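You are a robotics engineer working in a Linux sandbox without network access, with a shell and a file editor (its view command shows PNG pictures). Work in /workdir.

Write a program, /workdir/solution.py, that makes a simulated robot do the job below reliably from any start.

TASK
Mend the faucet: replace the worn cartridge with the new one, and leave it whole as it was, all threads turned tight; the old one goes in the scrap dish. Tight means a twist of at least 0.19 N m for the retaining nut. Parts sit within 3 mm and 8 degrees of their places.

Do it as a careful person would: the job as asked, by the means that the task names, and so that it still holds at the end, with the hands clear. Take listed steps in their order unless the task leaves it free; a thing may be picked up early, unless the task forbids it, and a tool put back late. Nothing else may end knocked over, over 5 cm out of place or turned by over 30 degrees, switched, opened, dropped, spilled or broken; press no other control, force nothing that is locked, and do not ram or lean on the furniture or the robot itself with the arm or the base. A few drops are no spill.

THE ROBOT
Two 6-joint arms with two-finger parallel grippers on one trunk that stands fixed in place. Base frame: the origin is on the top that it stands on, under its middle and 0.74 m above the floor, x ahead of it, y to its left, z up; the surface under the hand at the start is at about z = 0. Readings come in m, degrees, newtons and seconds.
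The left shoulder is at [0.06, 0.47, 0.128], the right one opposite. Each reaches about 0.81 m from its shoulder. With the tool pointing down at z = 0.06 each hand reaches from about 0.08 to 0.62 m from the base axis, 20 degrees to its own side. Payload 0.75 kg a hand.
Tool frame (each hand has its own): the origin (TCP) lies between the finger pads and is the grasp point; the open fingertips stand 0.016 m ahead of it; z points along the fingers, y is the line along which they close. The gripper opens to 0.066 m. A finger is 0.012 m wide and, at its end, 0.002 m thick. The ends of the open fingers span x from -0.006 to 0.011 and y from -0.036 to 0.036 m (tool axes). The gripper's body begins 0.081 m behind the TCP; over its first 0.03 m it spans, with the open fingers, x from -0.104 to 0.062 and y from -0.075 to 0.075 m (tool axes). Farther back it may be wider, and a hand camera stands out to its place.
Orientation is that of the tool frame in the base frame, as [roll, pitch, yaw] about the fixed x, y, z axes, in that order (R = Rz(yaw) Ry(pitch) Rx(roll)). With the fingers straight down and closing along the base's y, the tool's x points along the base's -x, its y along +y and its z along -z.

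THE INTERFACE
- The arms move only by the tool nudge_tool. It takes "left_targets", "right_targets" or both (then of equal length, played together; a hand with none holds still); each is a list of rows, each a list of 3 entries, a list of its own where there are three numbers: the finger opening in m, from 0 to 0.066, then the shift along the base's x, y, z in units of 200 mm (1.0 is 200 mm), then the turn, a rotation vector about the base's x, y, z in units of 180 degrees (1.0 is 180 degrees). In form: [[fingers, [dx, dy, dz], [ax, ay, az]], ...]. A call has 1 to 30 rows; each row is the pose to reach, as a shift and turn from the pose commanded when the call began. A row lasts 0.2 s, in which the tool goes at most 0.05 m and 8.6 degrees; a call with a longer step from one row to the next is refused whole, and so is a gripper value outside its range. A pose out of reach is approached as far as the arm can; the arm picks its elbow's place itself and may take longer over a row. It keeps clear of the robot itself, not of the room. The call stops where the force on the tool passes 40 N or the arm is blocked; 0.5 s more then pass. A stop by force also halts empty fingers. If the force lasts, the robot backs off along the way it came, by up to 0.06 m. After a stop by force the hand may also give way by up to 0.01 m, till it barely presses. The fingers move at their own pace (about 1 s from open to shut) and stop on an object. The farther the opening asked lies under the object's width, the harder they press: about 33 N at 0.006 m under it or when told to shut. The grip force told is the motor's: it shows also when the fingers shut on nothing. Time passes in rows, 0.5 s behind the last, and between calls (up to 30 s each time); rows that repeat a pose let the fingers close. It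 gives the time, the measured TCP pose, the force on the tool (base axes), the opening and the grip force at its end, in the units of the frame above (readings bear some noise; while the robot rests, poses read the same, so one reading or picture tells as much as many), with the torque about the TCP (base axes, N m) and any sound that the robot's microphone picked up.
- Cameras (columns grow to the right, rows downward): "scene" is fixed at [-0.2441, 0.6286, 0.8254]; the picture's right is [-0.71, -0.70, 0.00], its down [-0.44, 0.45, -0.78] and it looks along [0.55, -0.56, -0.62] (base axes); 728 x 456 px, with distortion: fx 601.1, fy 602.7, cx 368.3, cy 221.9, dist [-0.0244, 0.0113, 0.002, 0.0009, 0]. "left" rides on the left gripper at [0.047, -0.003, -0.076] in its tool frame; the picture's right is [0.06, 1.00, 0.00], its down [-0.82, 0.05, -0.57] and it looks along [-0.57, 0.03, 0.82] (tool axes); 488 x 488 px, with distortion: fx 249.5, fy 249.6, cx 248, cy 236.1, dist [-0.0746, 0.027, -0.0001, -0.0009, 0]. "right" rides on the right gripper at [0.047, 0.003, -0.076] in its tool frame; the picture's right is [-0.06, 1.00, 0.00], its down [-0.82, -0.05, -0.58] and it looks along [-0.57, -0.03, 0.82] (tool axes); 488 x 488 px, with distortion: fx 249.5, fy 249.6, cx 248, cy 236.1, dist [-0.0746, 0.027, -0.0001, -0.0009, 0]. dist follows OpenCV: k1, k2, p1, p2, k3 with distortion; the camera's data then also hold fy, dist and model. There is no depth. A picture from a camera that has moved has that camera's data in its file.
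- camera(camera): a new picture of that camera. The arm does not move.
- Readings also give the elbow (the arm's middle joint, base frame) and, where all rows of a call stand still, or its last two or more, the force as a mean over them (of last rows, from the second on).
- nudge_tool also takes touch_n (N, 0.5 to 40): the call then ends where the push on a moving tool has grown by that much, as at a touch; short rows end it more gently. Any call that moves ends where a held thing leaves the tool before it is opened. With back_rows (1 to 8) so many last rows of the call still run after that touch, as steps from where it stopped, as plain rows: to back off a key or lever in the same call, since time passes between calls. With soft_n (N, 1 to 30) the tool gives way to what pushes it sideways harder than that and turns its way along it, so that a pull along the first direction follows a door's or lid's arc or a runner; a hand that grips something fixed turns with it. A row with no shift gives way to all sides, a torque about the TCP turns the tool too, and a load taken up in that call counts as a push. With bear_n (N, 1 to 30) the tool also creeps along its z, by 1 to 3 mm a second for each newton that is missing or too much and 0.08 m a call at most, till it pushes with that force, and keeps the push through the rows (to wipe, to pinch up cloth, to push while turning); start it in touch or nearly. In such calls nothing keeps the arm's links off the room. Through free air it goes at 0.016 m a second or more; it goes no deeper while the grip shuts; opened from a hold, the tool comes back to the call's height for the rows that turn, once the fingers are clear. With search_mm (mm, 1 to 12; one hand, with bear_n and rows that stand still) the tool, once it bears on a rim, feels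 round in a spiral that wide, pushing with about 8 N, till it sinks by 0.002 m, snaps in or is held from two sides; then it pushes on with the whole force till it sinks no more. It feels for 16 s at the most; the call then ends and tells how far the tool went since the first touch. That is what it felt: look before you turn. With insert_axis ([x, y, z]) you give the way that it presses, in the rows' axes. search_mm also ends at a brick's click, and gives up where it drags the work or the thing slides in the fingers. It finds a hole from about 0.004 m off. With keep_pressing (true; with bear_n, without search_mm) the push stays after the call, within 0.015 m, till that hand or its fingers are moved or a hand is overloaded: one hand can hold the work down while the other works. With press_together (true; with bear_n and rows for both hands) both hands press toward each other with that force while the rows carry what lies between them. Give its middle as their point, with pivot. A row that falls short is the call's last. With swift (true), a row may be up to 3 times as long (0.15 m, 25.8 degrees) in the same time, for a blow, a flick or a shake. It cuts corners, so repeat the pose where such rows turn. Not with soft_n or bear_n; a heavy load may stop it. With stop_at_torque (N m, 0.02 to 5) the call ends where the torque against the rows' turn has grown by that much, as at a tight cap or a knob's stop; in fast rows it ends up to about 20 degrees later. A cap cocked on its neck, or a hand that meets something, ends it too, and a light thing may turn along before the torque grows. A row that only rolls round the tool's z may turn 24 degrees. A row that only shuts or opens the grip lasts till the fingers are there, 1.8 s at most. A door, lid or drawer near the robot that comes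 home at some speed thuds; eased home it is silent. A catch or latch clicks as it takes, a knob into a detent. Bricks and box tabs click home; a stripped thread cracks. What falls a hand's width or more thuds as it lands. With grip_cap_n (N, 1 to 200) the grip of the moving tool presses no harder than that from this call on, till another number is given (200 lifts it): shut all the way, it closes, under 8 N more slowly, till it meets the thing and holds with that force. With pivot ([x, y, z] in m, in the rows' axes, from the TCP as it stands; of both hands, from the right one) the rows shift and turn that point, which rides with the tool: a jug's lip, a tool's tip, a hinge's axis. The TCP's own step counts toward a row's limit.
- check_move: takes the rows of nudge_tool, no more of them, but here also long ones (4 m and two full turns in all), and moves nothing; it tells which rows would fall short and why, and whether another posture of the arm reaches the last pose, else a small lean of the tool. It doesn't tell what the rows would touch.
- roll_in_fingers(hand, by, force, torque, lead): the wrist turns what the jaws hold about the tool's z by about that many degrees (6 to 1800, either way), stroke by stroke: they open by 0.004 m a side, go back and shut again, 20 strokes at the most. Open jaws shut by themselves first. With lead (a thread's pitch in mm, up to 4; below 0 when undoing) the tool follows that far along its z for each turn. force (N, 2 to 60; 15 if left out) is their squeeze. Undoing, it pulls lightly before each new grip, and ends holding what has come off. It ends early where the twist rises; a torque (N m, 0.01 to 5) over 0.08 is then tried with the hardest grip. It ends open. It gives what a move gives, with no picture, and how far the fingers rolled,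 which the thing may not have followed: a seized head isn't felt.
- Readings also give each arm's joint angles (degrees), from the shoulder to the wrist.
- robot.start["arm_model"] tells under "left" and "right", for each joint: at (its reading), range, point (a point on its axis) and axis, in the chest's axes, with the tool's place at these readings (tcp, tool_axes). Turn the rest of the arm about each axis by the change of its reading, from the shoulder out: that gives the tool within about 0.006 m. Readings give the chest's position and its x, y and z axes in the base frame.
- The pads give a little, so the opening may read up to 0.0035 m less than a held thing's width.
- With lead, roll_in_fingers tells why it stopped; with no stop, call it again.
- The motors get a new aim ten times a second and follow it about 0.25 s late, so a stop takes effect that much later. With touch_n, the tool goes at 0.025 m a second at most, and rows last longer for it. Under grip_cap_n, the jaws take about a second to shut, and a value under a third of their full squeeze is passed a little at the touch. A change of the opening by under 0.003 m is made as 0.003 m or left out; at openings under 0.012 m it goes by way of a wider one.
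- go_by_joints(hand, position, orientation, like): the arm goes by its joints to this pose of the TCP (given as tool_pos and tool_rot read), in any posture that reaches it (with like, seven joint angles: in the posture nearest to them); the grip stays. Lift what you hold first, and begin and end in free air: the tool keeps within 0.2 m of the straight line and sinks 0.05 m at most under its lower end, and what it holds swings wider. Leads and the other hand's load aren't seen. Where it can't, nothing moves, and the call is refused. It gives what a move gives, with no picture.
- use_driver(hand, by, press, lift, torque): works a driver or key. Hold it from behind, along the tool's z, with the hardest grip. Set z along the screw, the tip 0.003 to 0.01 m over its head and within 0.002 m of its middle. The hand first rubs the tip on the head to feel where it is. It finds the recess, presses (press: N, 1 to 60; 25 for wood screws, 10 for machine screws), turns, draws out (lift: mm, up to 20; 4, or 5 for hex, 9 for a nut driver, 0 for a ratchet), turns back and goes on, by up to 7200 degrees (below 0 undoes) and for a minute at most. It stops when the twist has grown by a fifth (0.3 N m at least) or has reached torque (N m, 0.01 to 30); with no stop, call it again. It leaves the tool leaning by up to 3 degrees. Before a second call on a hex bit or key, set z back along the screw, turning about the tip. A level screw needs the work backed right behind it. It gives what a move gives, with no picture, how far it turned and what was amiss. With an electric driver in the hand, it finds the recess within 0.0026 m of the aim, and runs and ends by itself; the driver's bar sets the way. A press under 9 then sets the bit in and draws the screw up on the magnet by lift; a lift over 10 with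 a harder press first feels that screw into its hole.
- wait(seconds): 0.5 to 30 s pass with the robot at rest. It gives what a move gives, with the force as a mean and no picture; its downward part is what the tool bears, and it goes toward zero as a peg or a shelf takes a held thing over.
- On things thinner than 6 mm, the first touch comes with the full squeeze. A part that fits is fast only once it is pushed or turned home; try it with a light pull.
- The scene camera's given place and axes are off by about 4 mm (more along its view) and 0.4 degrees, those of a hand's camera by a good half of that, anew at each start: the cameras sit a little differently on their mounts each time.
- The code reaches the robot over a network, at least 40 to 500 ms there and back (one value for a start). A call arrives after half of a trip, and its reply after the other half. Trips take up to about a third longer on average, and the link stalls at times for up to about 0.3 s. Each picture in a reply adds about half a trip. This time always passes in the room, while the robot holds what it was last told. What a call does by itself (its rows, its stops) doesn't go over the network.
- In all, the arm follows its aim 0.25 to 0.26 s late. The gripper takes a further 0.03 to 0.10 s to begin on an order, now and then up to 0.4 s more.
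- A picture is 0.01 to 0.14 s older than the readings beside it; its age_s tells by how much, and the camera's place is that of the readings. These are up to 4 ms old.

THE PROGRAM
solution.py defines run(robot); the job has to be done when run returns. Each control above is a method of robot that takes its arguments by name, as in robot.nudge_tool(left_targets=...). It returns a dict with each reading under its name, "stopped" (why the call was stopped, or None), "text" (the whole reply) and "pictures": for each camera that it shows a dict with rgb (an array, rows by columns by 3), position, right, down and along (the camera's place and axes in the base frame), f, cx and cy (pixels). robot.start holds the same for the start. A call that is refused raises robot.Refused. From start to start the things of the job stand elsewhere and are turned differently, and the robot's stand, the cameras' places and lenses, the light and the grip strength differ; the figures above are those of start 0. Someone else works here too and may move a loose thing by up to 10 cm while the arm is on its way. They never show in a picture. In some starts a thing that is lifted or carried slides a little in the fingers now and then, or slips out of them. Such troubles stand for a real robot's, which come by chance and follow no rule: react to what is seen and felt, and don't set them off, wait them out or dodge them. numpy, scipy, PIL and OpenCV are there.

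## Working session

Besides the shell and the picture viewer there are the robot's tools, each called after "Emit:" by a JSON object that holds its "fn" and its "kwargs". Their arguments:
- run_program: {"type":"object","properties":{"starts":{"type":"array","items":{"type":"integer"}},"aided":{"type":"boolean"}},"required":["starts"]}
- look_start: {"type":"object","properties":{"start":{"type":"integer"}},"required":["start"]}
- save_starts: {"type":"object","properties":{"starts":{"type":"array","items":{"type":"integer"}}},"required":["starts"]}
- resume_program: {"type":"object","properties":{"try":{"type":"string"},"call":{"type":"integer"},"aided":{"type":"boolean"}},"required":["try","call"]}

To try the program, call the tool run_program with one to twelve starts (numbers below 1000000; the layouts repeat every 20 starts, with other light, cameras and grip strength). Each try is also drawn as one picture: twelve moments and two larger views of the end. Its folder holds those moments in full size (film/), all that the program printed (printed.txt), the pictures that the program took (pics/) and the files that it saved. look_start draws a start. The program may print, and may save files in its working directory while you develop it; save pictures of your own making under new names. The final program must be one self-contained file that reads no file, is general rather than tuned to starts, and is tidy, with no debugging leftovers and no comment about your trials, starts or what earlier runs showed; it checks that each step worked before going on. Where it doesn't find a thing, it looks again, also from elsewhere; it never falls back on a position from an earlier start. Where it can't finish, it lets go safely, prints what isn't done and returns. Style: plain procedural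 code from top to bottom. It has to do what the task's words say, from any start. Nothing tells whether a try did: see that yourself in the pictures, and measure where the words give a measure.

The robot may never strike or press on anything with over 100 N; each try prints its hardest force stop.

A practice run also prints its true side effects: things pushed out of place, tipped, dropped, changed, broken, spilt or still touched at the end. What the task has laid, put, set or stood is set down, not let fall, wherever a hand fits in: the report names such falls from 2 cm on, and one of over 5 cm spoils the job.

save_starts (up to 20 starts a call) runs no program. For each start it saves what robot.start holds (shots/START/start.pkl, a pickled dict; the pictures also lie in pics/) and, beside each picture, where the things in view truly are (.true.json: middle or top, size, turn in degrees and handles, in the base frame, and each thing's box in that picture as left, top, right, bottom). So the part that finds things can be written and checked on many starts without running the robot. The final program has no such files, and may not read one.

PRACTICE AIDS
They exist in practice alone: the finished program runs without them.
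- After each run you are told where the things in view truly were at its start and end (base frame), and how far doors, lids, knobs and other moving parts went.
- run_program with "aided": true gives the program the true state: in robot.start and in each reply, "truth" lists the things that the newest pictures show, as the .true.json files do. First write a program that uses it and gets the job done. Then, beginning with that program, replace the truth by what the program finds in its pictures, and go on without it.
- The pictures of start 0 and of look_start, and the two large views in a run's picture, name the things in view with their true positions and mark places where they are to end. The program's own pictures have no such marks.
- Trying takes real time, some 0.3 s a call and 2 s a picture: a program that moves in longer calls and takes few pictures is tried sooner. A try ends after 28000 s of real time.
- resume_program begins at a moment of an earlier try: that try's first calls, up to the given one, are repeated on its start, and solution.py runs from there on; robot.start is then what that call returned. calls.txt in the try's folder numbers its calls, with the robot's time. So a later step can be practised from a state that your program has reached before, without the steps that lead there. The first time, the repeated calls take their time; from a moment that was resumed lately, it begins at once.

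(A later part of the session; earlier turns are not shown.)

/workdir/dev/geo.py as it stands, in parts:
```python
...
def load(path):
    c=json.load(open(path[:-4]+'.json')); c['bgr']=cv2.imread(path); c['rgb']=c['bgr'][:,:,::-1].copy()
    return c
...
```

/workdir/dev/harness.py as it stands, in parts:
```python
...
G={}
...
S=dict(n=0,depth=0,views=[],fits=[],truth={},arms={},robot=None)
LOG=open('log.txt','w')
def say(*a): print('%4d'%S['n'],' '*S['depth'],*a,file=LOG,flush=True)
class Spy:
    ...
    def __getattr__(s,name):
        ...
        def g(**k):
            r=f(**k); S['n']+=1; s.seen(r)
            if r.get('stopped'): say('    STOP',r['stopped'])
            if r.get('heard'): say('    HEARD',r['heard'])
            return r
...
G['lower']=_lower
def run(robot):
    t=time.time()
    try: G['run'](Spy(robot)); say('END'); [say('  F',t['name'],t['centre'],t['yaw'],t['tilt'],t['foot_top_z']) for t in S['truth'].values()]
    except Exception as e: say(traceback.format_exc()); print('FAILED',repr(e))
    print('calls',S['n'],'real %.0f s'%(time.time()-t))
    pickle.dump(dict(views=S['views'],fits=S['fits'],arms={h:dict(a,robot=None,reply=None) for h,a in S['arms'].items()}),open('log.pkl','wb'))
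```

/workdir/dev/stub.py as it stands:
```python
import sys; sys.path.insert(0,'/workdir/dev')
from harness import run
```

View /workdir/runs/027_start104/film.png

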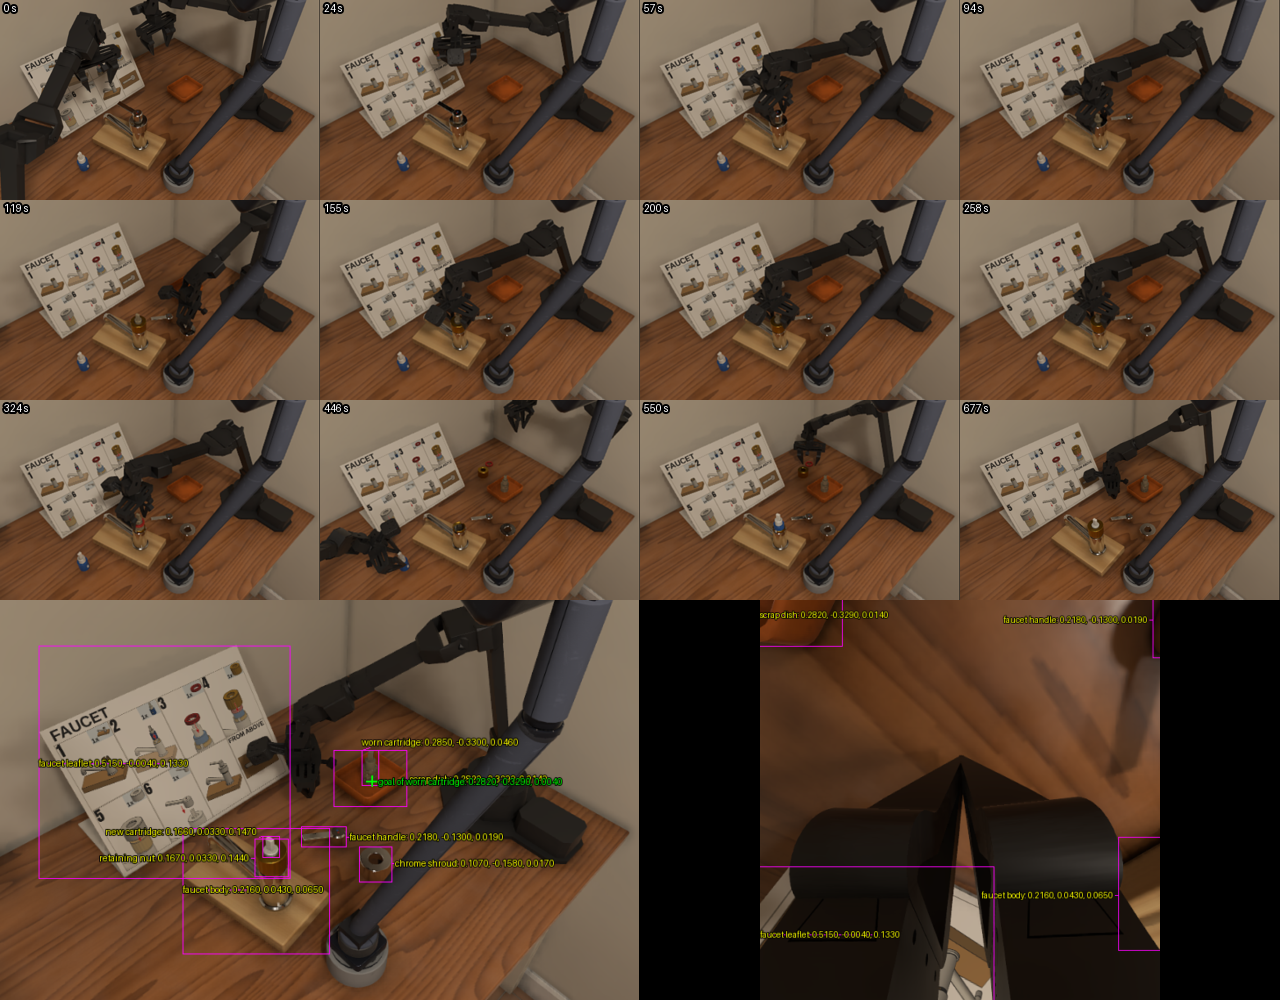

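```bash
cd /workdir; ls runs/027_start104 | head; tail -32 runs/027_start104/calls.txt | cut -c1-220; cp dev/stub.py solution.py
```

```text
calls.txt
film
film.png
pics
printed.txt
solution.py
292 601.0 s nudge_tool
293 602.3 s nudge_tool
294 604.2 s nudge_tool
295 604.6 s camera
296 607.0 s nudge_tool
297 610.1 s nudge_tool
298 614.4 s nudge_tool
299 614.8 s camera
300 616.4 s nudge_tool
301 619.2 s nudge_tool
302 620.5 s nudge_tool
303 621.9 s nudge_tool
304 623.2 s nudge_tool
305 624.7 s nudge_tool
306 626.2 s nudge_tool
307 627.8 s nudge_tool
308 629.3 s nudge_tool
309 630.8 s nudge_tool
310 634.6 s nudge_tool
311 644.5 s nudge_tool
312 645.7 s nudge_tool
313 648.1 s nudge_tool
314 654.2 s nudge_tool
315 658.8 s nudge_tool
316 661.0 s nudge_tool
317 662.9 s nudge_tool
318 664.0 s nudge_tool
319 665.4 s nudge_tool
320 668.3 s nudge_tool
321 671.5 s nudge_tool
322 674.5 s nudge_tool
323 676.3 s nudge_tool
```

Emit:
{"fn": "run_program", "kwargs": {"starts": [104,108,109,110], "aided": true}}

```text
start 104: the program ran to its end; ended at 690 s after 340 calls; force stops 0; side effects: none; picture: runs/028_start104/film.png
truly, at the start (base frame, m): faucet body middle [0.224, 0.029, 0.065], turned -162.0 degrees; new cartridge middle [0.252, 0.204, 0.042], turned -69.0 degrees; chrome shroud middle [0.177, 0.014, 0.143], turned -162.0 degrees; faucet handle middle [0.204, 0.023, 0.189], turned -162.0 degrees; worn cartridge middle [0.177, 0.014, 0.147], turned -162.0 degrees; scrap dish top [0.282, -0.329, 0.004], turned -91.0 degrees; scrap dish middle [0.282, -0.329, 0.014], turned -91.0 degrees; faucet leaflet middle [0.515, -0.004, 0.133], turned -88.0 degrees
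truly, at the end (base frame, m): faucet body middle [0.219, 0.038, 0.065], turned -167.0 degrees; new cartridge middle [0.17, 0.027, 0.147], turned -168.0 degrees; chrome shroud middle [0.106, -0.158, 0.017], turned -157.0 degrees; retaining nut middle [0.171, 0.027, 0.143], turned 161.0 degrees; faucet handle middle [0.218, -0.13, 0.019], turned -114.0 degrees; worn cartridge middle [0.281, -0.329, 0.046], turned -147.0 degrees; scrap dish top [0.282, -0.329, 0.004], turned -91.0 degrees; scrap dish middle [0.282, -0.329, 0.014], turned -91.0 degrees; faucet leaflet middle [0.515, -0.004, 0.133], turned -88.0 degrees
Stopped, because the rows must be a list of 1 to 30 entries. Not done: fit the nut, fit the shroud, fit the handle.
The right hand is left where it is, because the nut slipped out.
calls 339 real 486 s

start 108: the program ran to its end; ended at 283 s after 129 calls; force stops 0; side effects: none; picture: runs/028_start108/film.png
truly, at the start (base frame, m): faucet body middle [0.205, -0.01, 0.065], turned -115.0 degrees; new cartridge middle [0.262, 0.234, 0.042], turned -96.0 degrees; chrome shroud middle [0.184, -0.056, 0.143], turned -115.0 degrees; faucet handle middle [0.196, -0.03, 0.189], turned -115.0 degrees; worn cartridge middle [0.184, -0.056, 0.147], turned -115.0 degrees; scrap dish top [0.3, -0.323, 0.004], turned -123.0 degrees; scrap dish middle [0.3, -0.323, 0.014], turned -123.0 degrees; faucet leaflet middle [0.483, 0.0, 0.133], turned -80.0 degrees
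truly, at the end (base frame, m): faucet body middle [0.205, -0.01, 0.065], turned -115.0 degrees; new cartridge middle [0.262, 0.234, 0.042], turned -96.0 degrees; pressure ring middle [0.184, -0.056, 0.149], turned -115.0 degrees; chrome shroud middle [0.376, -0.442, 0.017], turned 125.0 degrees; retaining nut middle [0.347, -0.142, 0.017], turned 28.0 degrees; faucet handle middle [0.481, -0.341, 0.019], turned 140.0 degrees; worn cartridge middle [0.184, -0.056, 0.147], turned -115.0 degrees; scrap dish top [0.3, -0.323, 0.004], turned -123.0 degrees; scrap dish middle [0.3, -0.323, 0.014], turned -123.0 degrees
Stopped, because the nut slipped out. Not done: take the faucet apart, put the worn cartridge in the dish, fetch the new cartridge, fit the cartridge, fit the ring, fit the nut, fit the shroud, fit the handle.
The right hand is left where it is, because the nut slipped out.
calls 129 real 221 s

start 109: the program ran to its end; ended at 813 s after 440 calls; force stops 0; side effects: none; picture: runs/028_start109/film.png
truly, at the start (base frame, m): faucet body middle [0.175, -0.061, 0.065], turned -108.0 degrees; new cartridge middle [0.208, 0.238, 0.042], turned -62.0 degrees; chrome shroud middle [0.16, -0.109, 0.143], turned -108.0 degrees; faucet handle middle [0.169, -0.081, 0.189], turned -108.0 degrees; worn cartridge middle [0.16, -0.109, 0.147], turned -108.0 degrees; scrap dish middle [0.242, -0.327, 0.014], turned -64.0 degrees
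truly, at the end (base frame, m): faucet body middle [0.174, -0.065, 0.065], turned -107.0 degrees; new cartridge middle [0.159, -0.113, 0.147], turned -108.0 degrees; chrome shroud middle [0.159, -0.114, 0.143], turned -107.0 degrees; faucet handle middle [0.168, -0.086, 0.189], turned -108.0 degrees; worn cartridge middle [0.246, -0.326, 0.046], turned -142.0 degrees; scrap dish top [0.242, -0.327, 0.004], turned -64.0 degrees; scrap dish middle [0.242, -0.327, 0.014], turned -64.0 degrees
The faucet is mended.
calls 440 real 636 s

start 110: the program ran to its end; ended at 726 s after 420 calls; force stops 0; side effects: none; picture: runs/028_start110/film.png
truly, at the start (base frame, m): faucet body middle [0.214, -0.06, 0.065], turned -58.0 degrees; new cartridge middle [0.244, 0.16, 0.042], turned -89.0 degrees; chrome shroud middle [0.241, -0.103, 0.143], turned -58.0 degrees; faucet handle middle [0.225, -0.078, 0.189], turned -58.0 degrees; worn cartridge middle [0.241, -0.103, 0.147], turned -58.0 degrees; scrap dish top [0.261, -0.351, 0.004], turned -94.0 degrees; scrap dish middle [0.261, -0.351, 0.014], turned -94.0 degrees; faucet leaflet middle [0.485, -0.092, 0.133], turned -97.0 degrees
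truly, at the end (base frame, m): faucet body middle [0.213, -0.062, 0.065], turned -59.0 degrees; new cartridge middle [0.239, -0.105, 0.147], turned -59.0 degrees; chrome shroud middle [0.239, -0.105, 0.143], turned -57.0 degrees; faucet handle middle [0.225, -0.08, 0.189], turned -60.0 degrees; worn cartridge middle [0.262, -0.352, 0.046], turned -150.0 degrees; scrap dish top [0.261, -0.351, 0.004], turned -94.0 degrees; scrap dish middle [0.261, -0.351, 0.014], turned -94.0 degrees; faucet leaflet middle [0.485, -0.092, 0.133], turned -97.0 degrees
The faucet is mended.
calls 420 real 566 s
```

```bash
cd /workdir; grep -h ENTRY runs/028_*/log.txt | cut -c1-200; echo; sed -n '/pick(nut)/,$p' runs/028_start108/log.txt | tail -16 | cut -c1-220; echo; tac runs/028_start104/log.txt | sed '/pick(nut)/q' | tac | cut -c1-200 | grep -v "fingers(0.066)"
```

```text
 241     ENTRY cartridge v43 true off [ 1.5 -0.1] est [-0.1  0. ] inhand [ 2.   0.9 80.7] dyaw 0.0 tilt 1 z 133.0 est 132.1
 268     ENTRY ring v49 true off [ 0.6 -0.4] est [ 0.5 -0.3] inhand [ 0.3  0.9 18.8] dyaw 0.0 tilt 0 z 167.0 est 168.1
 296     ENTRY nut v55 true off [-0.7  0.3] est [ 0.1 -0.8] inhand [-1.4  0.4 21.7] dyaw -178.0 tilt 1 z 157.0 est 158.9
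 311     ENTRY nut v57 true off [0.3 0.6] est [ 0.8 -0.2] inhand [-1.3  0.6 21.8] dyaw -177.0 tilt 1 z 157.0 est 158.7
 254     ENTRY cartridge v43 true off [0.6 0.4] est [ 0.3 -0.2] inhand [-0.5  0.3 80.9] dyaw 0.0 tilt 0 z 133.0 est 131.8
 287     ENTRY ring v49 true off [-0.5  0.3] est [-0.1  0.1] inhand [-0.1 -0.6 18.5] dyaw 0.0 tilt 1 z 169.0 est 169.2
 321     ENTRY nut v55 true off [ 0.3 -0.6] est [-0.5 -0.2] inhand [ 0.4  0.7 26. ] dyaw 172.0 tilt 0 z 159.0 est 158.4
 383     ENTRY shroud v61 true off [2.5 0.7] est [ 0.2 -0.3] inhand [-1.8  0.7 24.9] dyaw 0.0 tilt 0 z 160.0 est 160.6
 420     ENTRY handle v67 true off [1.2 1. ] est [-0.1 -0.2] inhand [ 0.   0.4 21.9] dyaw -1.0 tilt 1 z 193.0 est 195.2
 231     ENTRY cartridge v43 true off [ 0.2 -0.1] est [-0.2  0.3] inhand [ 0.4  1.1 81.2] dyaw 0.0 tilt 0 z 135.0 est 132.4
 264     ENTRY ring v49 true off [-0.6 -0.7] est [-0.5 -0.5] inhand [-0.   0.2 17.3] dyaw 0.0 tilt 0 z 169.0 est 168.6
 300     ENTRY nut v55 true off [ 0.2 -1.2] est [-1.7 -0.9] inhand [-2.3  0.9 24.3] dyaw -179.0 tilt 1 z 159.0 est 158.4
 368     ENTRY shroud v61 true off [ 1.3 -1.8] est [-0.7 -1.6] inhand [-2.7  0.2 24.7] dyaw 1.0 tilt 0 z 160.0 est 160.2
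 400     ENTRY handle v67 true off [ 1.1 -1.4] est [ 0.4 -0.6] inhand [-1.2  0.1 20.6] dyaw -1.0 tilt 1 z 192.0 est 194.0

 125        STOP stopped in row 7 (right hand): the held thing left the tool; the commanded pose is now the measured one
 125        HEARD thud
 125    travel([ 499.9 -458.6   52.9] y121.3 t[-0.1  0.1]) -> False [ 319.  -118.7  234.8] y-125.2 t[-0.1 -0.2] F[2.3 4.3 2. ] Mz 0.00 w 0.0
 126  park() right
 126   set_down([ 500.  -460.     0.2] y88.0 t[0. 0.]) right
 128    travel([ 499.9 -458.6   52.9] y121.3 t[-0.1  0.1]) -> True [ 495.9 -458.5   57.2] y121.0 t[ 0.2 -0.3] F[ 0.5 -0.1  3.4] Mz -0.04 w 0.0
 129  END
 129    F faucet body [0.205, -0.01, 0.065] -115.0 0 [0.0, 0.129]
 129    F new cartridge [0.262, 0.234, 0.042] -96.0 0 [0.0, 0.084]
 129    F chrome shroud [0.376, -0.442, 0.017] 125.0 0 [0.0, 0.034]
 129    F faucet handle [0.481, -0.341, 0.019] 140.0 0 [0.0, 0.039]
 129    F worn cartridge [0.184, -0.056, 0.147] -115.0 0 [0.105, 0.189]
 129    F scrap dish [0.3, -0.323, 0.014] -123.0 0 [0.0, 0.028]
 129    F faucet leaflet [0.483, 0.0, 0.133] -80.0 0 [0.0, 0.265]
 129    F retaining nut [0.347, -0.142, 0.017] 28.0 0 [0.0, 0.033]
 129    F pressure ring [0.184, -0.056, 0.149] -115.0 0 [0.145, 0.153]

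 276  pick(nut) right
 278   travel([ 320.4 -179.1   74.4] y143.8 t[0. 0.]) -> True [ 319.2 -179.    75.7] y143.6 t[0.1 0.3] F[1.1 0.1 3.8] Mz 0.01 w 65.7
 279     fit#50 v[51] 80 1.26 [ 319.4 -179.7    3.4] y143.8 t[0. 0.] d [-1.  -0.6  0. ] -0.0
 282     fit#51 v[51, 52] 80 1.21 [ 319.5 -179.5    3.7] y143.8 t[0. 0.] d [0.1 0.2 0.3] -0.0
 282   settle([ 319.5 -179.5   26.7] y143.8 t[0. 0.]) ->  [ 319.4 -178.7   26.6] y143.7 t[-0.   0.1] F[1.  0.5 3.7] Mz -0.07 w 65.7
 283   fingers(0) -> 0.0503 [ 319.2 -178.8   25.7] y143.7 t[-0.1  0.1] F[-1.2 -1.2  3.8] Mz 0.00 w 50.3
 284     fit#52 v[53] 80 1.22 [ 319.7 -179.4    3.8] y143.8 t[0. 0.] d [0.1 0.  0. ] -0.0
 285       H retaining nut below TCP 9.5 tilt 1 z 0.025 w 50.3 
 285   lift_clear(table) -> True [ 318.8 -179.8   51.5] y143.7 t[-0.6 -0.5] F[-0.6 -0.8 -7.4] Mz 0.09 w 50.3
 285  mount() right
 287   travel([208.   22.7 236.3] y-162.9 t[0.3 1.6]) -> True [206.8  20.8 239.7] y-162.7 t[0.2 1.8] F[ -4.7 -17.2 -10.5] Mz -0.08 w 50.3
 288     fit#53 v[54] 48 0.58 [161.2   8.5   2.2] y-162.8 t[0. 0.] d [-9.4 -2.4  0. ] 0.0
 288     fit#54 v[54] 136 1.24 [170.8  11.4   2.2] y-162.8 t[0. 0.] d [0.2 0.5 0. ] -0.0
 288     fit#55 v[54] 80 1.25 [208.1  22.3 218.1] y-162.6 t[-0.4 -1.9] d [0.4 0.8 0.3] 0.0
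 295   settle([169.6  10.6 181.5] y-162.9 t[-0.2 -0. ], 0.0005) ->  [169.8   9.8 182.8] y-163.2 t[-0.4  0.1] F[ -2.5 -12.   -4.9] Mz 0.00 w 50.3
 296     ENTRY nut v55 true off [-0.7  0.3] est [ 0.1 -0.8] inhand [-1.4  0.4 21.7] dyaw -178.0 tilt 1 z 157.0 est 158.9
 300   lower([170.8  11.4 129.8] y-162.8 t[0. 0.], 0.005) -> 0.006851 [170.3  12.2 158.4] y-162.8 t[0.  0.4] F[1.1 5.8 6. ] Mz -0.07 w 50.3
 301   lift_clear(faucet) -> True [170.1  11.7 239.6] y-162.9 t[0.2 0.4] F[-1.7 -7.6 -4.4] Mz -0.04 w 50.3
 302   travel([207.8  22.4 236.1] y-162.9 t[0.3 1.6]) -> True [210.4  20.2 242.8] y-163.3 t[0.7 2.7] F[ -5.5 -16.1 -10.6] Mz -0.15 w 50.3
 303     fit#56 v[56] 48 0.63 [164.1   9.3   2.2] y-162.6 t[0. 0.] d [-6.7 -2.   0. ] 0.2
 303     fit#57 v[56] 136 1.28 [170.8  11.7   2.2] y-162.6 t[0. 0.] d [0.  0.4 0. ] -0.0
 303     fit#58 v[56] 80 1.27 [211.8  22.1 221. ] y-163.2 t[-0.8 -2.7] d [-0.1  0.2 -0.2] 0.0
 310   settle([169.8  10.8 181.7] y-162.7 t[-0.2 -0. ], 0.0005) ->  [169.2  10.4 182.8] y-162.7 t[-0.5 -0. ] F[-1.3 -7.1 -5.9] Mz -0.01 w 50.3
 311     ENTRY nut v57 true off [0.3 0.6] est [ 0.8 -0.2] inhand [-1.3  0.6 21.8] dyaw -177.0 tilt 1 z 157.0 est 158.7
 316   lower([170.8  11.7 129.8] y-162.6 t[0. 0.], 0.005) -> 0.001309 [170.6  10.3 153. ] y-162.8 t[0.1 0.3] F[ 2.2  6.3 11.2] Mz 0.01 w 50.3
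 316  tighten() right
 317       T faucet body [0.22, 0.043, 0.073] -163.0 9 [-0.001, 0.147]
 317       T new cartridge [0.168, 0.042, 0.154] -164.0 9 [0.109, 0.199]
 317       T pressure ring [0.168, 0.043, 0.156] -163.0 9 [0.149, 0.163]
 317       H retaining nut below TCP 6.2 tilt 9 z 0.13 w 21.6 SLID
 317   roll(-0.4363) -> True [169.3   6.7 157.2] y-77.9 t[ 0.2 -0.2] F[-3.3 -5.5  3.4] Mz -0.18 w 21.6
 318       T faucet body [0.22, 0.045, 0.074] -163.0 10 [-0.001, 0.149]
 318       T new cartridge [0.168, 0.045, 0.155] -164.0 10 [0.11, 0.2]
 318       T pressure ring [0.167, 0.046, 0.156] -164.0 10 [0.149, 0.164]
 318       STOP stopped in row 1 (right hand): the held thing left the tool; the commanded pose is now the measured one
 318   roll(2.705) -> False [171.3   5.5 157.3] y-79.0 t[ 0.3 -0.3] F[1.5 4.4 5.2] Mz -0.02 w 0.0
 319       T faucet body [0.22, 0.043, 0.073] -163.0 9 [-0.001, 0.147]
 319       T new cartridge [0.168, 0.042, 0.154] -164.0 9 [0.109, 0.199]
 319       T pressure ring [0.168, 0.043, 0.156] -164.0 9 [0.149, 0.163]
 319       H retaining nut below TCP 11.5 tilt 9 z 0.13 w 0.0 SLID
 320       T faucet body [0.223, 0.033, 0.065] -164.0 0 [0.0, 0.129]
 320       T new cartridge [0.175, 0.019, 0.147] -165.0 0 [0.105, 0.189]
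 320       T pressure ring [0.175, 0.019, 0.149] -166.0 0 [0.145, 0.153]
 320       H retaining nut below TCP 21.3 tilt 0 z 0.127 w 65.9 SLID
 321       H retaining nut below TCP 27.9 tilt 0 z 0.127 w 65.9 SLID
 321   roll(-0.4363) -> True [173.8  11.7 171.9] y-78.1 t[0.9 1.9] F[ 0.2  0.7 -4.6] Mz -0.11 w 65.9
 322       H retaining nut below TCP 25.7 tilt 0 z 0.127 w 65.9 SLID
 322   settle([170.8  11.7 152.1] y-78.1 t[0. 0.]) ->  [171.4  15.5 169.7] y-78.0 t[0.7 2.5] F[1.3 1.2 3.3] Mz 0.15 w 65.9
 323   fingers(0) -> 0.0498 [168.9  15.8 169.1] y-77.8 t[0.5 2.4] F[-1.1 -6.7  1.3] Mz -0.01 w 49.8
 324   roll(2.705) -> True [168.9  15.7 169.4] y102.5 t[ 0.4 -1.2] F[ -2.3 -10.8  -5.7] Mz 0.11 w 49.8
 325   roll(2.775) -> True [169.1  16.3 169.6] y98.9 t[-0.1 -4.4] F[ -3.4 -14.6  -8.9] Mz 0.18 w 49.8
 326   roll(2.839) -> True [169.2  16.8 169.7] y95.2 t[-0.6 -7.4] F[ -4.7 -17.2  -8.5] Mz 0.13 w 49.8
 327   roll(2.905) -> True [169.4  17.6 169.7] y91.3 t[ -1.4 -10.5] F[ -4.1 -19.5 -10.5] Mz 0.13 w 49.8
 328   roll(2.973) -> True [169.6  18.6 170.1] y87.3 t[ -2.2 -13.5] F[ -3.9 -21.3 -10.7] Mz 0.17 w 49.8
 329       T faucet body [0.22, 0.037, 0.065] -166.0 0 [0.0, 0.129]
 329       T new cartridge [0.172, 0.025, 0.147] -167.0 0 [0.105, 0.189]
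 329       T pressure ring [0.172, 0.024, 0.149] -168.0 0 [0.145, 0.153]
 330       T new cartridge [0.17, 0.027, 0.147] -168.0 0 [0.105, 0.189]
 330       T pressure ring [0.171, 0.027, 0.149] -169.0 0 [0.145, 0.153]
 332   roll(-0.4363) -> True [170.2  28.5 176.7] y101.8 t[ -1.7 -12.6] F[-2.8 -9.2 -8.5] Mz -0.15 w 65.8
 335  travel([300. 420. 280.] y180.0 t[0. 0.]) -> True [300.9 420.1 277. ] y-180.0 t[-0.3  0.5] F[-5.6  1.9 -5.5] Mz -0.01 w 65.7
 336      T retaining nut [0.171, 0.027, 0.143] 161.0 0 [0.127, 0.16]
 336  park() right
 336   set_down([ 420.  -340.     3.4] y-160.0 t[0. 0.]) right
 338    travel([ 419.  -341.    55.2] y-160.1 t[-0.2 -0. ]) -> True [ 422.8 -344.7   57.9] y-144.0 t[ 0.4 -0.3] F[ 2.2 -0.7  3.8] Mz 0.11 w 65.8
 339  END
 339    F faucet body [0.219, 0.038, 0.065] -167.0 0 [0.0, 0.129]
 339    F new cartridge [0.17, 0.027, 0.147] -168.0 0 [0.105, 0.189]
 339    F chrome shroud [0.106, -0.158, 0.017] -157.0 0 [0.0, 0.034]
 339    F faucet handle [0.218, -0.13, 0.019] -114.0 0 [0.0, 0.039]
 339    F worn cartridge [0.281, -0.329, 0.046] -147.0 0 [0.004, 0.088]
 339    F scrap dish [0.282, -0.329, 0.014] -91.0 0 [0.0, 0.028]
 339    F faucet leaflet [0.515, -0.004, 0.133] -88.0 0 [0.0, 0.265]
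 339    F retaining nut [0.171, 0.027, 0.143] 161.0 0 [0.127, 0.16]
 339    F pressure ring [0.171, 0.027, 0.149] -169.0 0 [0.145, 0.153]
```

```bash
cd /workdir/dev; python3 - <<'E'
s=open('harness.py').read()
s=s.replace("""            r=f(**k); S['n']+=1;""","""            STATES[S['n']]=pickle.dumps({h:dict(a,robot=None,reply=None) for h,a in S['arms'].items()})
            r=f(**k); S['n']+=1;""")
s=s.replace("LOG=open(","STATES={}\nLOG=open(")
i=s.index('def run(robot):')
s=s[:i]+'''def restore(robot,run,n):
    L=pickle.load(open(glob.glob('/workdir/runs/%s*'%run)[0]+'/log.pkl','rb')); S['arms']=pickle.loads(L['states'][n]); S['n']=n
    for a in S['arms'].values(): a['robot']=robot; G['note'](a,robot.start)
    return S['arms']['right'],S['arms']['left']
def run(robot,job=None):
    t=time.time()
    try: (job or G['run'])(Spy(robot)); say('END'); [say('  F',t['name'],t['centre'],t['yaw'],t['tilt'],t['foot_top_z']) for t in S['truth'].values()]
    except Exception as e: say(traceback.format_exc()); print('FAILED',repr(e))
    print('calls',S['n'],'real %.0f s'%(time.time()-t))
    pickle.dump(dict(views=S['views'],fits=S['fits'],states=STATES,arms={h:dict(a,robot=None,reply=None) for h,a in S['arms'].items()}),open('log.pkl','wb'))
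'''
open('harness.py','w').write(s)
E
tac ../runs/028_start110/log.txt | sed '/pick(nut)/q' | tac | grep -E "fit#|pick|mount" | cut -c1-150
```

```text
 272  pick(nut) right
 277     fit#50 v[51] 80 0.99 [ 497.8 -456.3    3.5] y154.5 t[0. 0.] d [-3.2  2.5  0. ] 0.0
 280     fit#51 v[51, 52] 80 1.24 [ 498.4 -457.1    1.4] y154.5 t[0. 0.] d [ 0.6 -0.8 -2.1] 0.0
 286     fit#52 v[53] 80 1.30 [ 497.8 -458.     1.2] y154.5 t[0. 0.] d [-0.6 -0.9 -0.2] 0.0
 287  mount() right
 292     fit#53 v[54] 48 0.69 [ 241.5 -107.2    2.4] y-59.3 t[0. 0.] d [-0.8  0.4  0. ] 0.1
 292     fit#54 v[54] 136 1.19 [ 242.3 -107.7    2.4] y-59.3 t[0. 0.] d [-0.1 -0.   0. ] 0.0
 292     fit#55 v[54] 80 1.13 [241.5 -64.7 210.9] y-59.4 t[0.2 0.5] d [-0.8  2.3 -1.1] -0.0
 337       STOP stopped in row 26 (right hand): the torque grew by the amount asked; the commanded pose is now the measured one
 342  leave_mounted() right
 346     fit#56 v[56] 48 0.87 [ 241.6 -107.5    2.4] y-59.2 t[0. 0.] d [-1.1  0.   0. ] 0.0
 346     fit#57 v[56] 136 1.00 [ 242.  -108.1    2.4] y-59.2 t[0. 0.] d [-0.7 -0.5  0. ] 0.0
 346  pick(shroud) right
 349     fit#58 v[57] 80 1.03 [ 397.1 -419.9    3.5] y-171.6 t[0. 0.] d [-3.9 -0.2  0. ] -0.0
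 352     fit#59 v[57, 58] 80 1.24 [ 398.4 -419.9    1.5] y-171.6 t[0. 0.] d [ 1.3  0.  -2.1] -0.0
 356     fit#60 v[59] 80 1.06 [ 399.  -419.3    1.5] y-171.6 t[0. 0.] d [0.6 0.6 0. ] -0.0
 357  mount() right
 360     fit#61 v[60] 48 0.55 [ 241.1 -106.6    2.4] y-58.8 t[0. 0.] d [-0.9  1.5  0. ] 0.4
 360     fit#62 v[60] 136 1.39 [ 242.5 -107.9    2.4] y-58.8 t[0. 0.] d [0.5 0.2 0. ] 0.0
 360     fit#63 v[60] 80 0.98 [221.1 -67.2 215.7] y-59.3 t[-1.2  0.4] d [-1.   1.7 -0.8] -0.0
 374  leave_mounted() right
 378     fit#64 v[62] 48 1.23 [ 241.7 -107.5    2.4] y-59.3 t[0. 0.] d [-0.7  0.4  0. ] -0.5
 378     fit#65 v[62] 136 1.11 [ 241.9 -107.5    2.4] y-59.3 t[0. 0.] d [-0.6  0.4  0. ] 0.0
 378  pick(handle) right
 381     fit#66 v[63] 114 1.08 [ 100.4 -180.5    3.5] y-97.9 t[0. 0.] d [ 0.2 -0.4  0. ] -0.5
 384     fit#67 v[63, 64] 114 1.08 [ 100.3 -180.4    3. ] y-98.0 t[0. 0.] d [-0.   0.1 -0.5] -0.1
 388     fit#68 v[65] 114 1.08 [  99.7 -180.     3. ] y-98.8 t[0. 0.] d [-0.6  0.5  0. ] -0.8
 389  mount() right
 392     fit#69 v[66] 48 0.68 [236.7 -98.5   2.4] y-59.5 t[0. 0.] d [-5.1  9.   0. ] -0.2
 392     fit#70 v[66] 136 1.02 [ 242.6 -107.9    2.4] y-59.5 t[0. 0.] d [ 0.7 -0.4  0. ] 0.0
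 392     fit#71 v[66] 114 1.09 [223.3 -69.2 216.3] y-58.6 t[-0.9  0.4] d [-0.3  0.8 -0.2] 1.4
 409  leave_mounted() right
 413     fit#72 v[68] 48 1.25 [ 241.8 -107.7    2.4] y-59.2 t[0. 0.] d [-0.8  0.2  0. ] 0.4
 413     fit#73 v[68] 114 1.02 [ 242.2 -107.3    2.4] y-59.2 t[0. 0.] d [-0.4  0.5  0. ] 0.0
```

Emit:
{"fn": "run_program", "kwargs": {"starts": [104,111,112,114], "aided": true}}

```text
start 104: the program ran to its end; ended at 667 s after 315 calls; force stops 0; side effects: none; picture: runs/029_start104/film.png
truly, at the start (base frame, m): faucet body middle [0.224, 0.029, 0.065], turned -162.0 degrees; new cartridge middle [0.252, 0.204, 0.042], turned -69.0 degrees; chrome shroud middle [0.177, 0.014, 0.143], turned -162.0 degrees; faucet handle middle [0.204, 0.023, 0.189], turned -162.0 degrees; worn cartridge middle [0.177, 0.014, 0.147], turned -162.0 degrees; scrap dish top [0.282, -0.329, 0.004], turned -91.0 degrees; scrap dish middle [0.282, -0.329, 0.014], turned -91.0 degrees; faucet leaflet middle [0.515, -0.004, 0.133], turned -88.0 degrees
truly, at the end (base frame, m): faucet body middle [0.214, 0.042, 0.065], turned -169.0 degrees; new cartridge middle [0.165, 0.033, 0.147], turned -168.0 degrees; chrome shroud middle [0.106, -0.158, 0.017], turned -156.0 degrees; retaining nut middle [0.165, 0.032, 0.144], turned 16.0 degrees; faucet handle middle [0.219, -0.13, 0.019], turned -113.0 degrees; worn cartridge middle [0.285, -0.329, 0.046], turned -147.0 degrees; scrap dish top [0.282, -0.329, 0.004], turned -91.0 degrees; scrap dish middle [0.282, -0.329, 0.014], turned -91.0 degrees; faucet leaflet middle [0.515, -0.004, 0.133], turned -88.0 degrees
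Stopped, because the fingers don't shut on the nut. Not done: fit the nut, fit the shroud, fit the handle.
The right hand is left where it is, because the nut slipped out.
calls 315 real 542 s

start 111: the program ran to its end; ended at 655 s after 352 calls; force stops 0; side effects: none; picture: runs/029_start111/film.png
truly, at the start (base frame, m): faucet body middle [0.207, -0.074, 0.065], turned -49.0 degrees; new cartridge middle [0.283, 0.156, 0.042], turned -77.0 degrees; chrome shroud middle [0.24, -0.112, 0.143], turned -49.0 degrees; faucet handle middle [0.221, -0.09, 0.189], turned -49.0 degrees; worn cartridge middle [0.24, -0.112, 0.147], turned -49.0 degrees; scrap dish top [0.29, -0.37, 0.004], turned -73.0 degrees; scrap dish middle [0.29, -0.37, 0.014], turned -73.0 degrees
truly, at the end (base frame, m): faucet body middle [0.208, -0.09, 0.065], turned -57.0 degrees; new cartridge middle [0.236, -0.132, 0.147], turned -57.0 degrees; chrome shroud middle [0.098, -0.184, 0.017], turned -98.0 degrees; retaining nut middle [0.235, -0.132, 0.14], turned 121.0 degrees; faucet handle middle [0.464, -0.399, 0.019], turned -170.0 degrees; worn cartridge middle [0.29, -0.371, 0.046], turned -157.0 degrees; scrap dish top [0.29, -0.37, 0.004], turned -73.0 degrees; scrap dish middle [0.29, -0.37, 0.014], turned -73.0 degrees; faucet leaflet middle [0.499, -0.075, 0.133], turned -88.0 degrees
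Stopped, because the fingers don't shut on the nut. Not done: fit the nut, fit the shroud, fit the handle.
The right hand is left where it is, because the nut slipped out.
calls 352 real 568 s

start 112: the program ran to its end; ended at 784 s after 442 calls; force stops 0; side effects: none; picture: runs/029_start112/film.png
truly, at the start (base frame, m): faucet body middle [0.264, -0.057, 0.065], turned -47.0 degrees; new cartridge middle [0.382, 0.235, 0.042], turned -98.0 degrees; chrome shroud middle [0.298, -0.093, 0.143], turned -47.0 degrees; faucet handle middle [0.278, -0.072, 0.189], turned -47.0 degrees; worn cartridge middle [0.298, -0.093, 0.147], turned -47.0 degrees; scrap dish top [0.365, -0.339, 0.004], turned -61.0 degrees; scrap dish middle [0.365, -0.339, 0.014], turned -61.0 degrees
truly, at the end (base frame, m): faucet body middle [0.264, -0.057, 0.065], turned -47.0 degrees; new cartridge middle [0.298, -0.094, 0.147], turned -47.0 degrees; chrome shroud middle [0.297, -0.094, 0.143], turned -53.0 degrees; faucet handle middle [0.278, -0.073, 0.189], turned -46.0 degrees; worn cartridge middle [0.365, -0.339, 0.046], turned -157.0 degrees; scrap dish top [0.365, -0.339, 0.004], turned -61.0 degrees; scrap dish middle [0.365, -0.339, 0.014], turned -61.0 degrees
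The faucet is mended.
calls 442 real 658 s

start 114: the program ran to its end; ended at 800 s after 406 calls; force stops 0; side effects: none; picture: runs/029_start114/film.png
truly, at the start (base frame, m): faucet body middle [0.232, -0.071, 0.065], turned -74.0 degrees; new cartridge middle [0.355, 0.231, 0.042], turned -110.0 degrees; chrome shroud middle [0.246, -0.119, 0.143], turned -74.0 degrees; faucet handle middle [0.238, -0.091, 0.189], turned -74.0 degrees; worn cartridge middle [0.246, -0.119, 0.147], turned -74.0 degrees; scrap dish top [0.4, -0.312, 0.004], turned -73.0 degrees; scrap dish middle [0.4, -0.312, 0.014], turned -73.0 degrees
truly, at the end (base frame, m): faucet body middle [0.231, -0.072, 0.065], turned -75.0 degrees; new cartridge middle [0.244, -0.121, 0.147], turned -75.0 degrees; chrome shroud middle [0.244, -0.121, 0.143], turned -75.0 degrees; retaining nut middle [0.244, -0.121, 0.14], turned 94.0 degrees; faucet handle middle [0.236, -0.093, 0.189], turned -75.0 degrees; worn cartridge middle [0.403, -0.311, 0.046], turned -156.0 degrees; scrap dish top [0.4, -0.312, 0.004], turned -73.0 degrees; scrap dish middle [0.4, -0.312, 0.014], turned -73.0 degrees
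The faucet is mended.
calls 406 real 649 s
```

```bash
cd /workdir; for s in 104 111; do tac runs/029_start$s/log.txt | sed '/ENTRY nut/q' | tac | cut -c1-170 | grep -v -E "fingers\(0.066\)|  F |pressure ring|new cartridge" | head -48; echo; done
```

```text
 296     ENTRY nut v55 true off [0.6 0.5] est [ 0.5 -0.3] inhand [-1.5  0.5 22. ] dyaw -175.0 tilt 1 z 155.0 est 157.7
 301   lower([170.5   7.8 129.3] y-161.1 t[0. 0.], 0.005) -> 0.001204 [169.4   6.2 152.4] y-161.4 t[0.2 0.7] F[2.2 8.7 9.6] Mz 0.00 w 49.8
 301  tighten() right
 302       T faucet body [0.22, 0.041, 0.073] -162.0 9 [-0.001, 0.147]
 302       H retaining nut below TCP 5.6 tilt 9 z 0.13 w 0.0 SLID
 302       STOP stopped in row 12 (right hand): the held thing left the tool; the commanded pose is now the measured one
 302   roll(-0.4363) -> False [165.9  -0.7 157.6] y-83.3 t[ 0.  -0.2] F[0.4 0.1 0.9] Mz 0.11 w 0.0
 303       T faucet body [0.214, 0.042, 0.065] -169.0 0 [0.0, 0.13]
 303       H retaining nut below TCP 29.4 tilt 0 z 0.128 w 0.0 SLID
 303   roll(2.705) -> True [154.7  -4.  174.4] y103.2 t[-0.7 -3.2] F[ -6.8 -24.    0.6] Mz 0.19 w 0.0
 305       H retaining nut below TCP 50.4 tilt 0 z 0.128 w 65.9 SLID
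 306       H retaining nut below TCP 61.2 tilt 0 z 0.128 w 65.9 SLID
 306   roll(-0.4363) -> True [153.6   4.4 205.2] y-76.7 t[-0.3 -1.6] F[ 2.8 17.   4.5] Mz -0.10 w 65.9
 307       H retaining nut below TCP 20.9 tilt 0 z 0.128 w 65.9 SLID
 307   settle([160.2  -2.  151.5] y-76.7 t[0. 0.]) ->  [160.2   1.5 164.9] y-76.9 t[0.1 2.2] F[ 1.8 14.   2.5] Mz -0.04 w 65.9
 308   fingers(0) -> 0 [166.2  -2.5 165.1] y-77.5 t[0.6 2.2] F[ 1.2 -0.7 -3.2] Mz -0.03 w 0.0
 311  travel([300. 420. 280.] y180.0 t[0. 0.]) -> True [300.2 420.4 276.6] y-179.8 t[-0.4  0. ] F[-4.7  2.5 -5.3] Mz -0.10 w 65.7
 312  park() right
 312   set_down([ 420.  -340.     2.8] y-159.9 t[0. 0.]) right
 314    travel([ 418.7 -341.    54.8] y-160.1 t[0.  0.2]) -> True [ 411.9 -342.2   59.6] y-160.2 t[ 0.9 -0.2] F[0.3 1.5 3.5] Mz -0.04 w 0.0
 315  END

 299     ENTRY nut v55 true off [0.9 0.1] est [-0.2 -0.6] inhand [-1.2 -0.2 40.5] dyaw 174.0 tilt 1 z 158.0 est 158.2
 304   lower([ 239.3 -112.6  128.7] y-49.3 t[0. 0.], 0.005) -> -3.846e-05 [ 239.  -113.3  169.1] y28.2 t[-0.1  1.1] F[ 2.5  5.9 12.8] Mz 0.08 w 49.9
 304  tighten() right
 305   roll(-0.4363) -> True [ 239.7 -111.   168.6] y-91.5 t[2.  1.6] F[ 3.4  4.2 -2.3] Mz 0.17 w 49.9
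 306   roll(2.705) -> True [ 240.4 -113.9  166.4] y89.4 t[1.6 0.2] F[ 2.4  0.2 -2.1] Mz 0.13 w 49.9
 309       H retaining nut below TCP 23.6 tilt 0 z 0.126 w 65.7 SLID
 309   roll(-0.4363) -> True [ 238.3 -116.4  166.6] y-91.3 t[ 2.6 -1.3] F[4.1 8.9 0.4] Mz -0.09 w 65.7
 310       H retaining nut below TCP 9.1 tilt 0 z 0.126 w 65.7 SLID
 312   settle([ 240.1 -112.4  150.9] y-91.3 t[0. 0.]) ->  [ 239.5 -113.   152.2] y-91.3 t[0.9 0. ] F[-3.1 -6.3 -1. ] Mz -0.06 w 65.7
 313   fingers(0) -> 0.0496 [ 240.8 -113.4  151.7] y-91.5 t[ 0.8 -0.1] F[-5.3 -8.6 -0.1] Mz -0.04 w 49.6
 314   roll(2.705) -> True [ 241.4 -110.5  150.9] y89.1 t[-0.8 -0.2] F[1.6 3.8 0.1] Mz 0.17 w 49.6
 317   roll(-0.4363) -> True [ 242.  -110.1  149.4] y-93.1 t[-2.6 -1. ] F[ 2.7  6.4 -0.2] Mz -0.05 w 65.7
 320   settle([ 241.1 -111.9  150.2] y-93.1 t[0. 0.]) ->  [ 241.4 -111.4  149.2] y-92.9 t[ 0.4 -0. ] F[3.9 6.1 0.3] Mz -0.01 w 65.7
 321   fingers(0) -> 0.0496 [ 241.1 -111.4  149.2] y-92.9 t[ 0.3 -0. ] F[3.1 6.  0. ] Mz 0.00 w 49.6
 322   roll(2.705) -> True [ 241.4 -112.8  149.2] y89.1 t[-1.6 -0.6] F[-0.6 -0.1  4. ] Mz 0.17 w 49.6
 325   roll(-0.4363) -> True [ 241.3 -111.3  147.9] y-94.2 t[-3.5 -0.7] F[ 3.7  6.6 -0.1] Mz -0.08 w 66.0
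 325   settle([ 241.2 -112.1  149.4] y-94.2 t[0. 0.]) ->  [ 241.3 -111.3  147.9] y-94.2 t[-3.5 -0.7] F[ 3.7  6.6 -0.1] Mz -0.08 w 66.0
 326   fingers(0) -> 0.0502 [ 241.7 -111.8  147.7] y-93.9 t[-3.5 -0.8] F[ 2.8  3.3 -0.7] Mz -0.10 w 50.2
 327   roll(2.705) -> True [ 241.9 -111.8  149. ] y86.5 t[-5.3 -1.2] F[1.4 0.7 4.3] Mz 0.20 w 50.5
 330   roll(-0.4363) -> True [ 241.7 -111.8  148.1] y-95.6 t[-7.3 -1.4] F[5.3 9.8 1.9] Mz -0.06 w 65.7
 330   settle([ 241.8 -111.8  148.7] y-95.6 t[0. 0.]) ->  [ 241.7 -111.8  148.1] y-95.6 t[-7.3 -1.4] F[5.3 9.8 1.9] Mz -0.06 w 65.7
 331   fingers(0) -> 0.0512 [ 242.5 -112.   148. ] y-95.6 t[-7.2 -1.4] F[ 4.2  6.9 -0.8] Mz -0.10 w 51.2
 332   roll(2.705) -> True [ 242.7 -111.4  149.6] y84.9 t[-8.6 -1.8] F[-0.9 -1.6  1.9] Mz 0.20 w 51.5
 335   roll(-0.4363) -> True [ 241.7 -111.1  148.9] y-97.0 t[-10.6  -2. ] F[4.  8.1 0.6] Mz -0.14 w 65.7
 335   settle([ 242.6 -111.7  147.9] y-97.0 t[0. 0.]) ->  [ 241.7 -111.1  148.9] y-97.0 t[-10.6  -2. ] F[4.  8.1 0.6] Mz -0.14 w 65.7
 336   fingers(0) -> 0.0521 [ 243.1 -111.5  148.9] y-96.8 t[-10.3  -2. ] F[ 6.4 11.8  1. ] Mz 0.08 w 52.1
 337       STOP stopped in row 12 (right hand): the torque grew by the amount asked; the commanded pose is now the measured one
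 337   roll(2.705) -> False [ 242.6 -111.7  150.4] y-176.7 t[-11.   -2.7] F[-2.4 -2.  -1.5] Mz -0.23 w 49.6
 338       T faucet body [0.202, -0.088, 0.069] -54.0 5 [-0.001, 0.139]
 338       STOP stopped in row 16 (right hand): the held thing left the tool; the commanded pose is now the measured one
 338   roll(1.021) -> False [238.1 -95.7 153.6] y66.3 t[-10.5  -1. ] F[-2.2 -3.3 -3.6] Mz -0.02 w 0.0
 340       T faucet body [0.207, -0.09, 0.065] -57.0 0 [0.0, 0.129]
 341       T faucet body [0.225, -0.078, 0.078] -57.0 17 [-0.002, 0.159]
 342       T faucet body [0.232, -0.074, 0.082] -57.0 23 [-0.003, 0.167]
 342   roll(-0.4363) -> True [226.8 -89.6 182.9] y-101.7 t[-11.3   3.1] F[-11.6  -9.6  23.2] Mz -0.31 w 64.2
 343       T faucet body [0.227, -0.077, 0.079] -57.0 18 [-0.003, 0.161]
 343   settle([ 242.6 -111.7  147.2] y-101.7 t[0. 0.]) ->  [215.8 -94.1 174.6] y-105.1 t[-1.9  5.2] F[-7.5 10.1 27.1] Mz 0.27 w 63.5
 344       T faucet body [0.218, -0.083, 0.074] -57.0 10 [-0.001, 0.149]
 344       H retaining nut below TCP 12.0 tilt 10 z 0.126 w 0.0 SLID
 344   fingers(0) -> 0 [ 225.1 -106.8  160. ] y-107.0 t[-2.   2.3] F[-8.3 -0.7 12.6] Mz -0.07 w 0.0
 347  travel([300. 420. 280.] y180.0 t[0. 0.]) -> True [300.4 420.1 277.3] y-179.6 t[-0.1  0.1] F[-5.8  2.5 -6.2] Mz 0.12 w 65.7
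 348      T faucet body [0.208, -0.09, 0.065] -57.0 0 [0.0, 0.129]
 348      H retaining nut below TCP 86.3 tilt 0 z 0.123 w 0.0 SLID
 348  park() right
 348   set_down([ 500.  -460.     2.7] y44.0 t[0. 0.]) right
 351    travel([ 499.8 -458.5   73.2] y121.3 t[-0.4 -0.6]) -> True [ 495.1 -459.7   72.8] y120.6 t[-0.3 -0.6] F[0.4 0.2 3.4] Mz -0.11 w 0.0
 352  END
```

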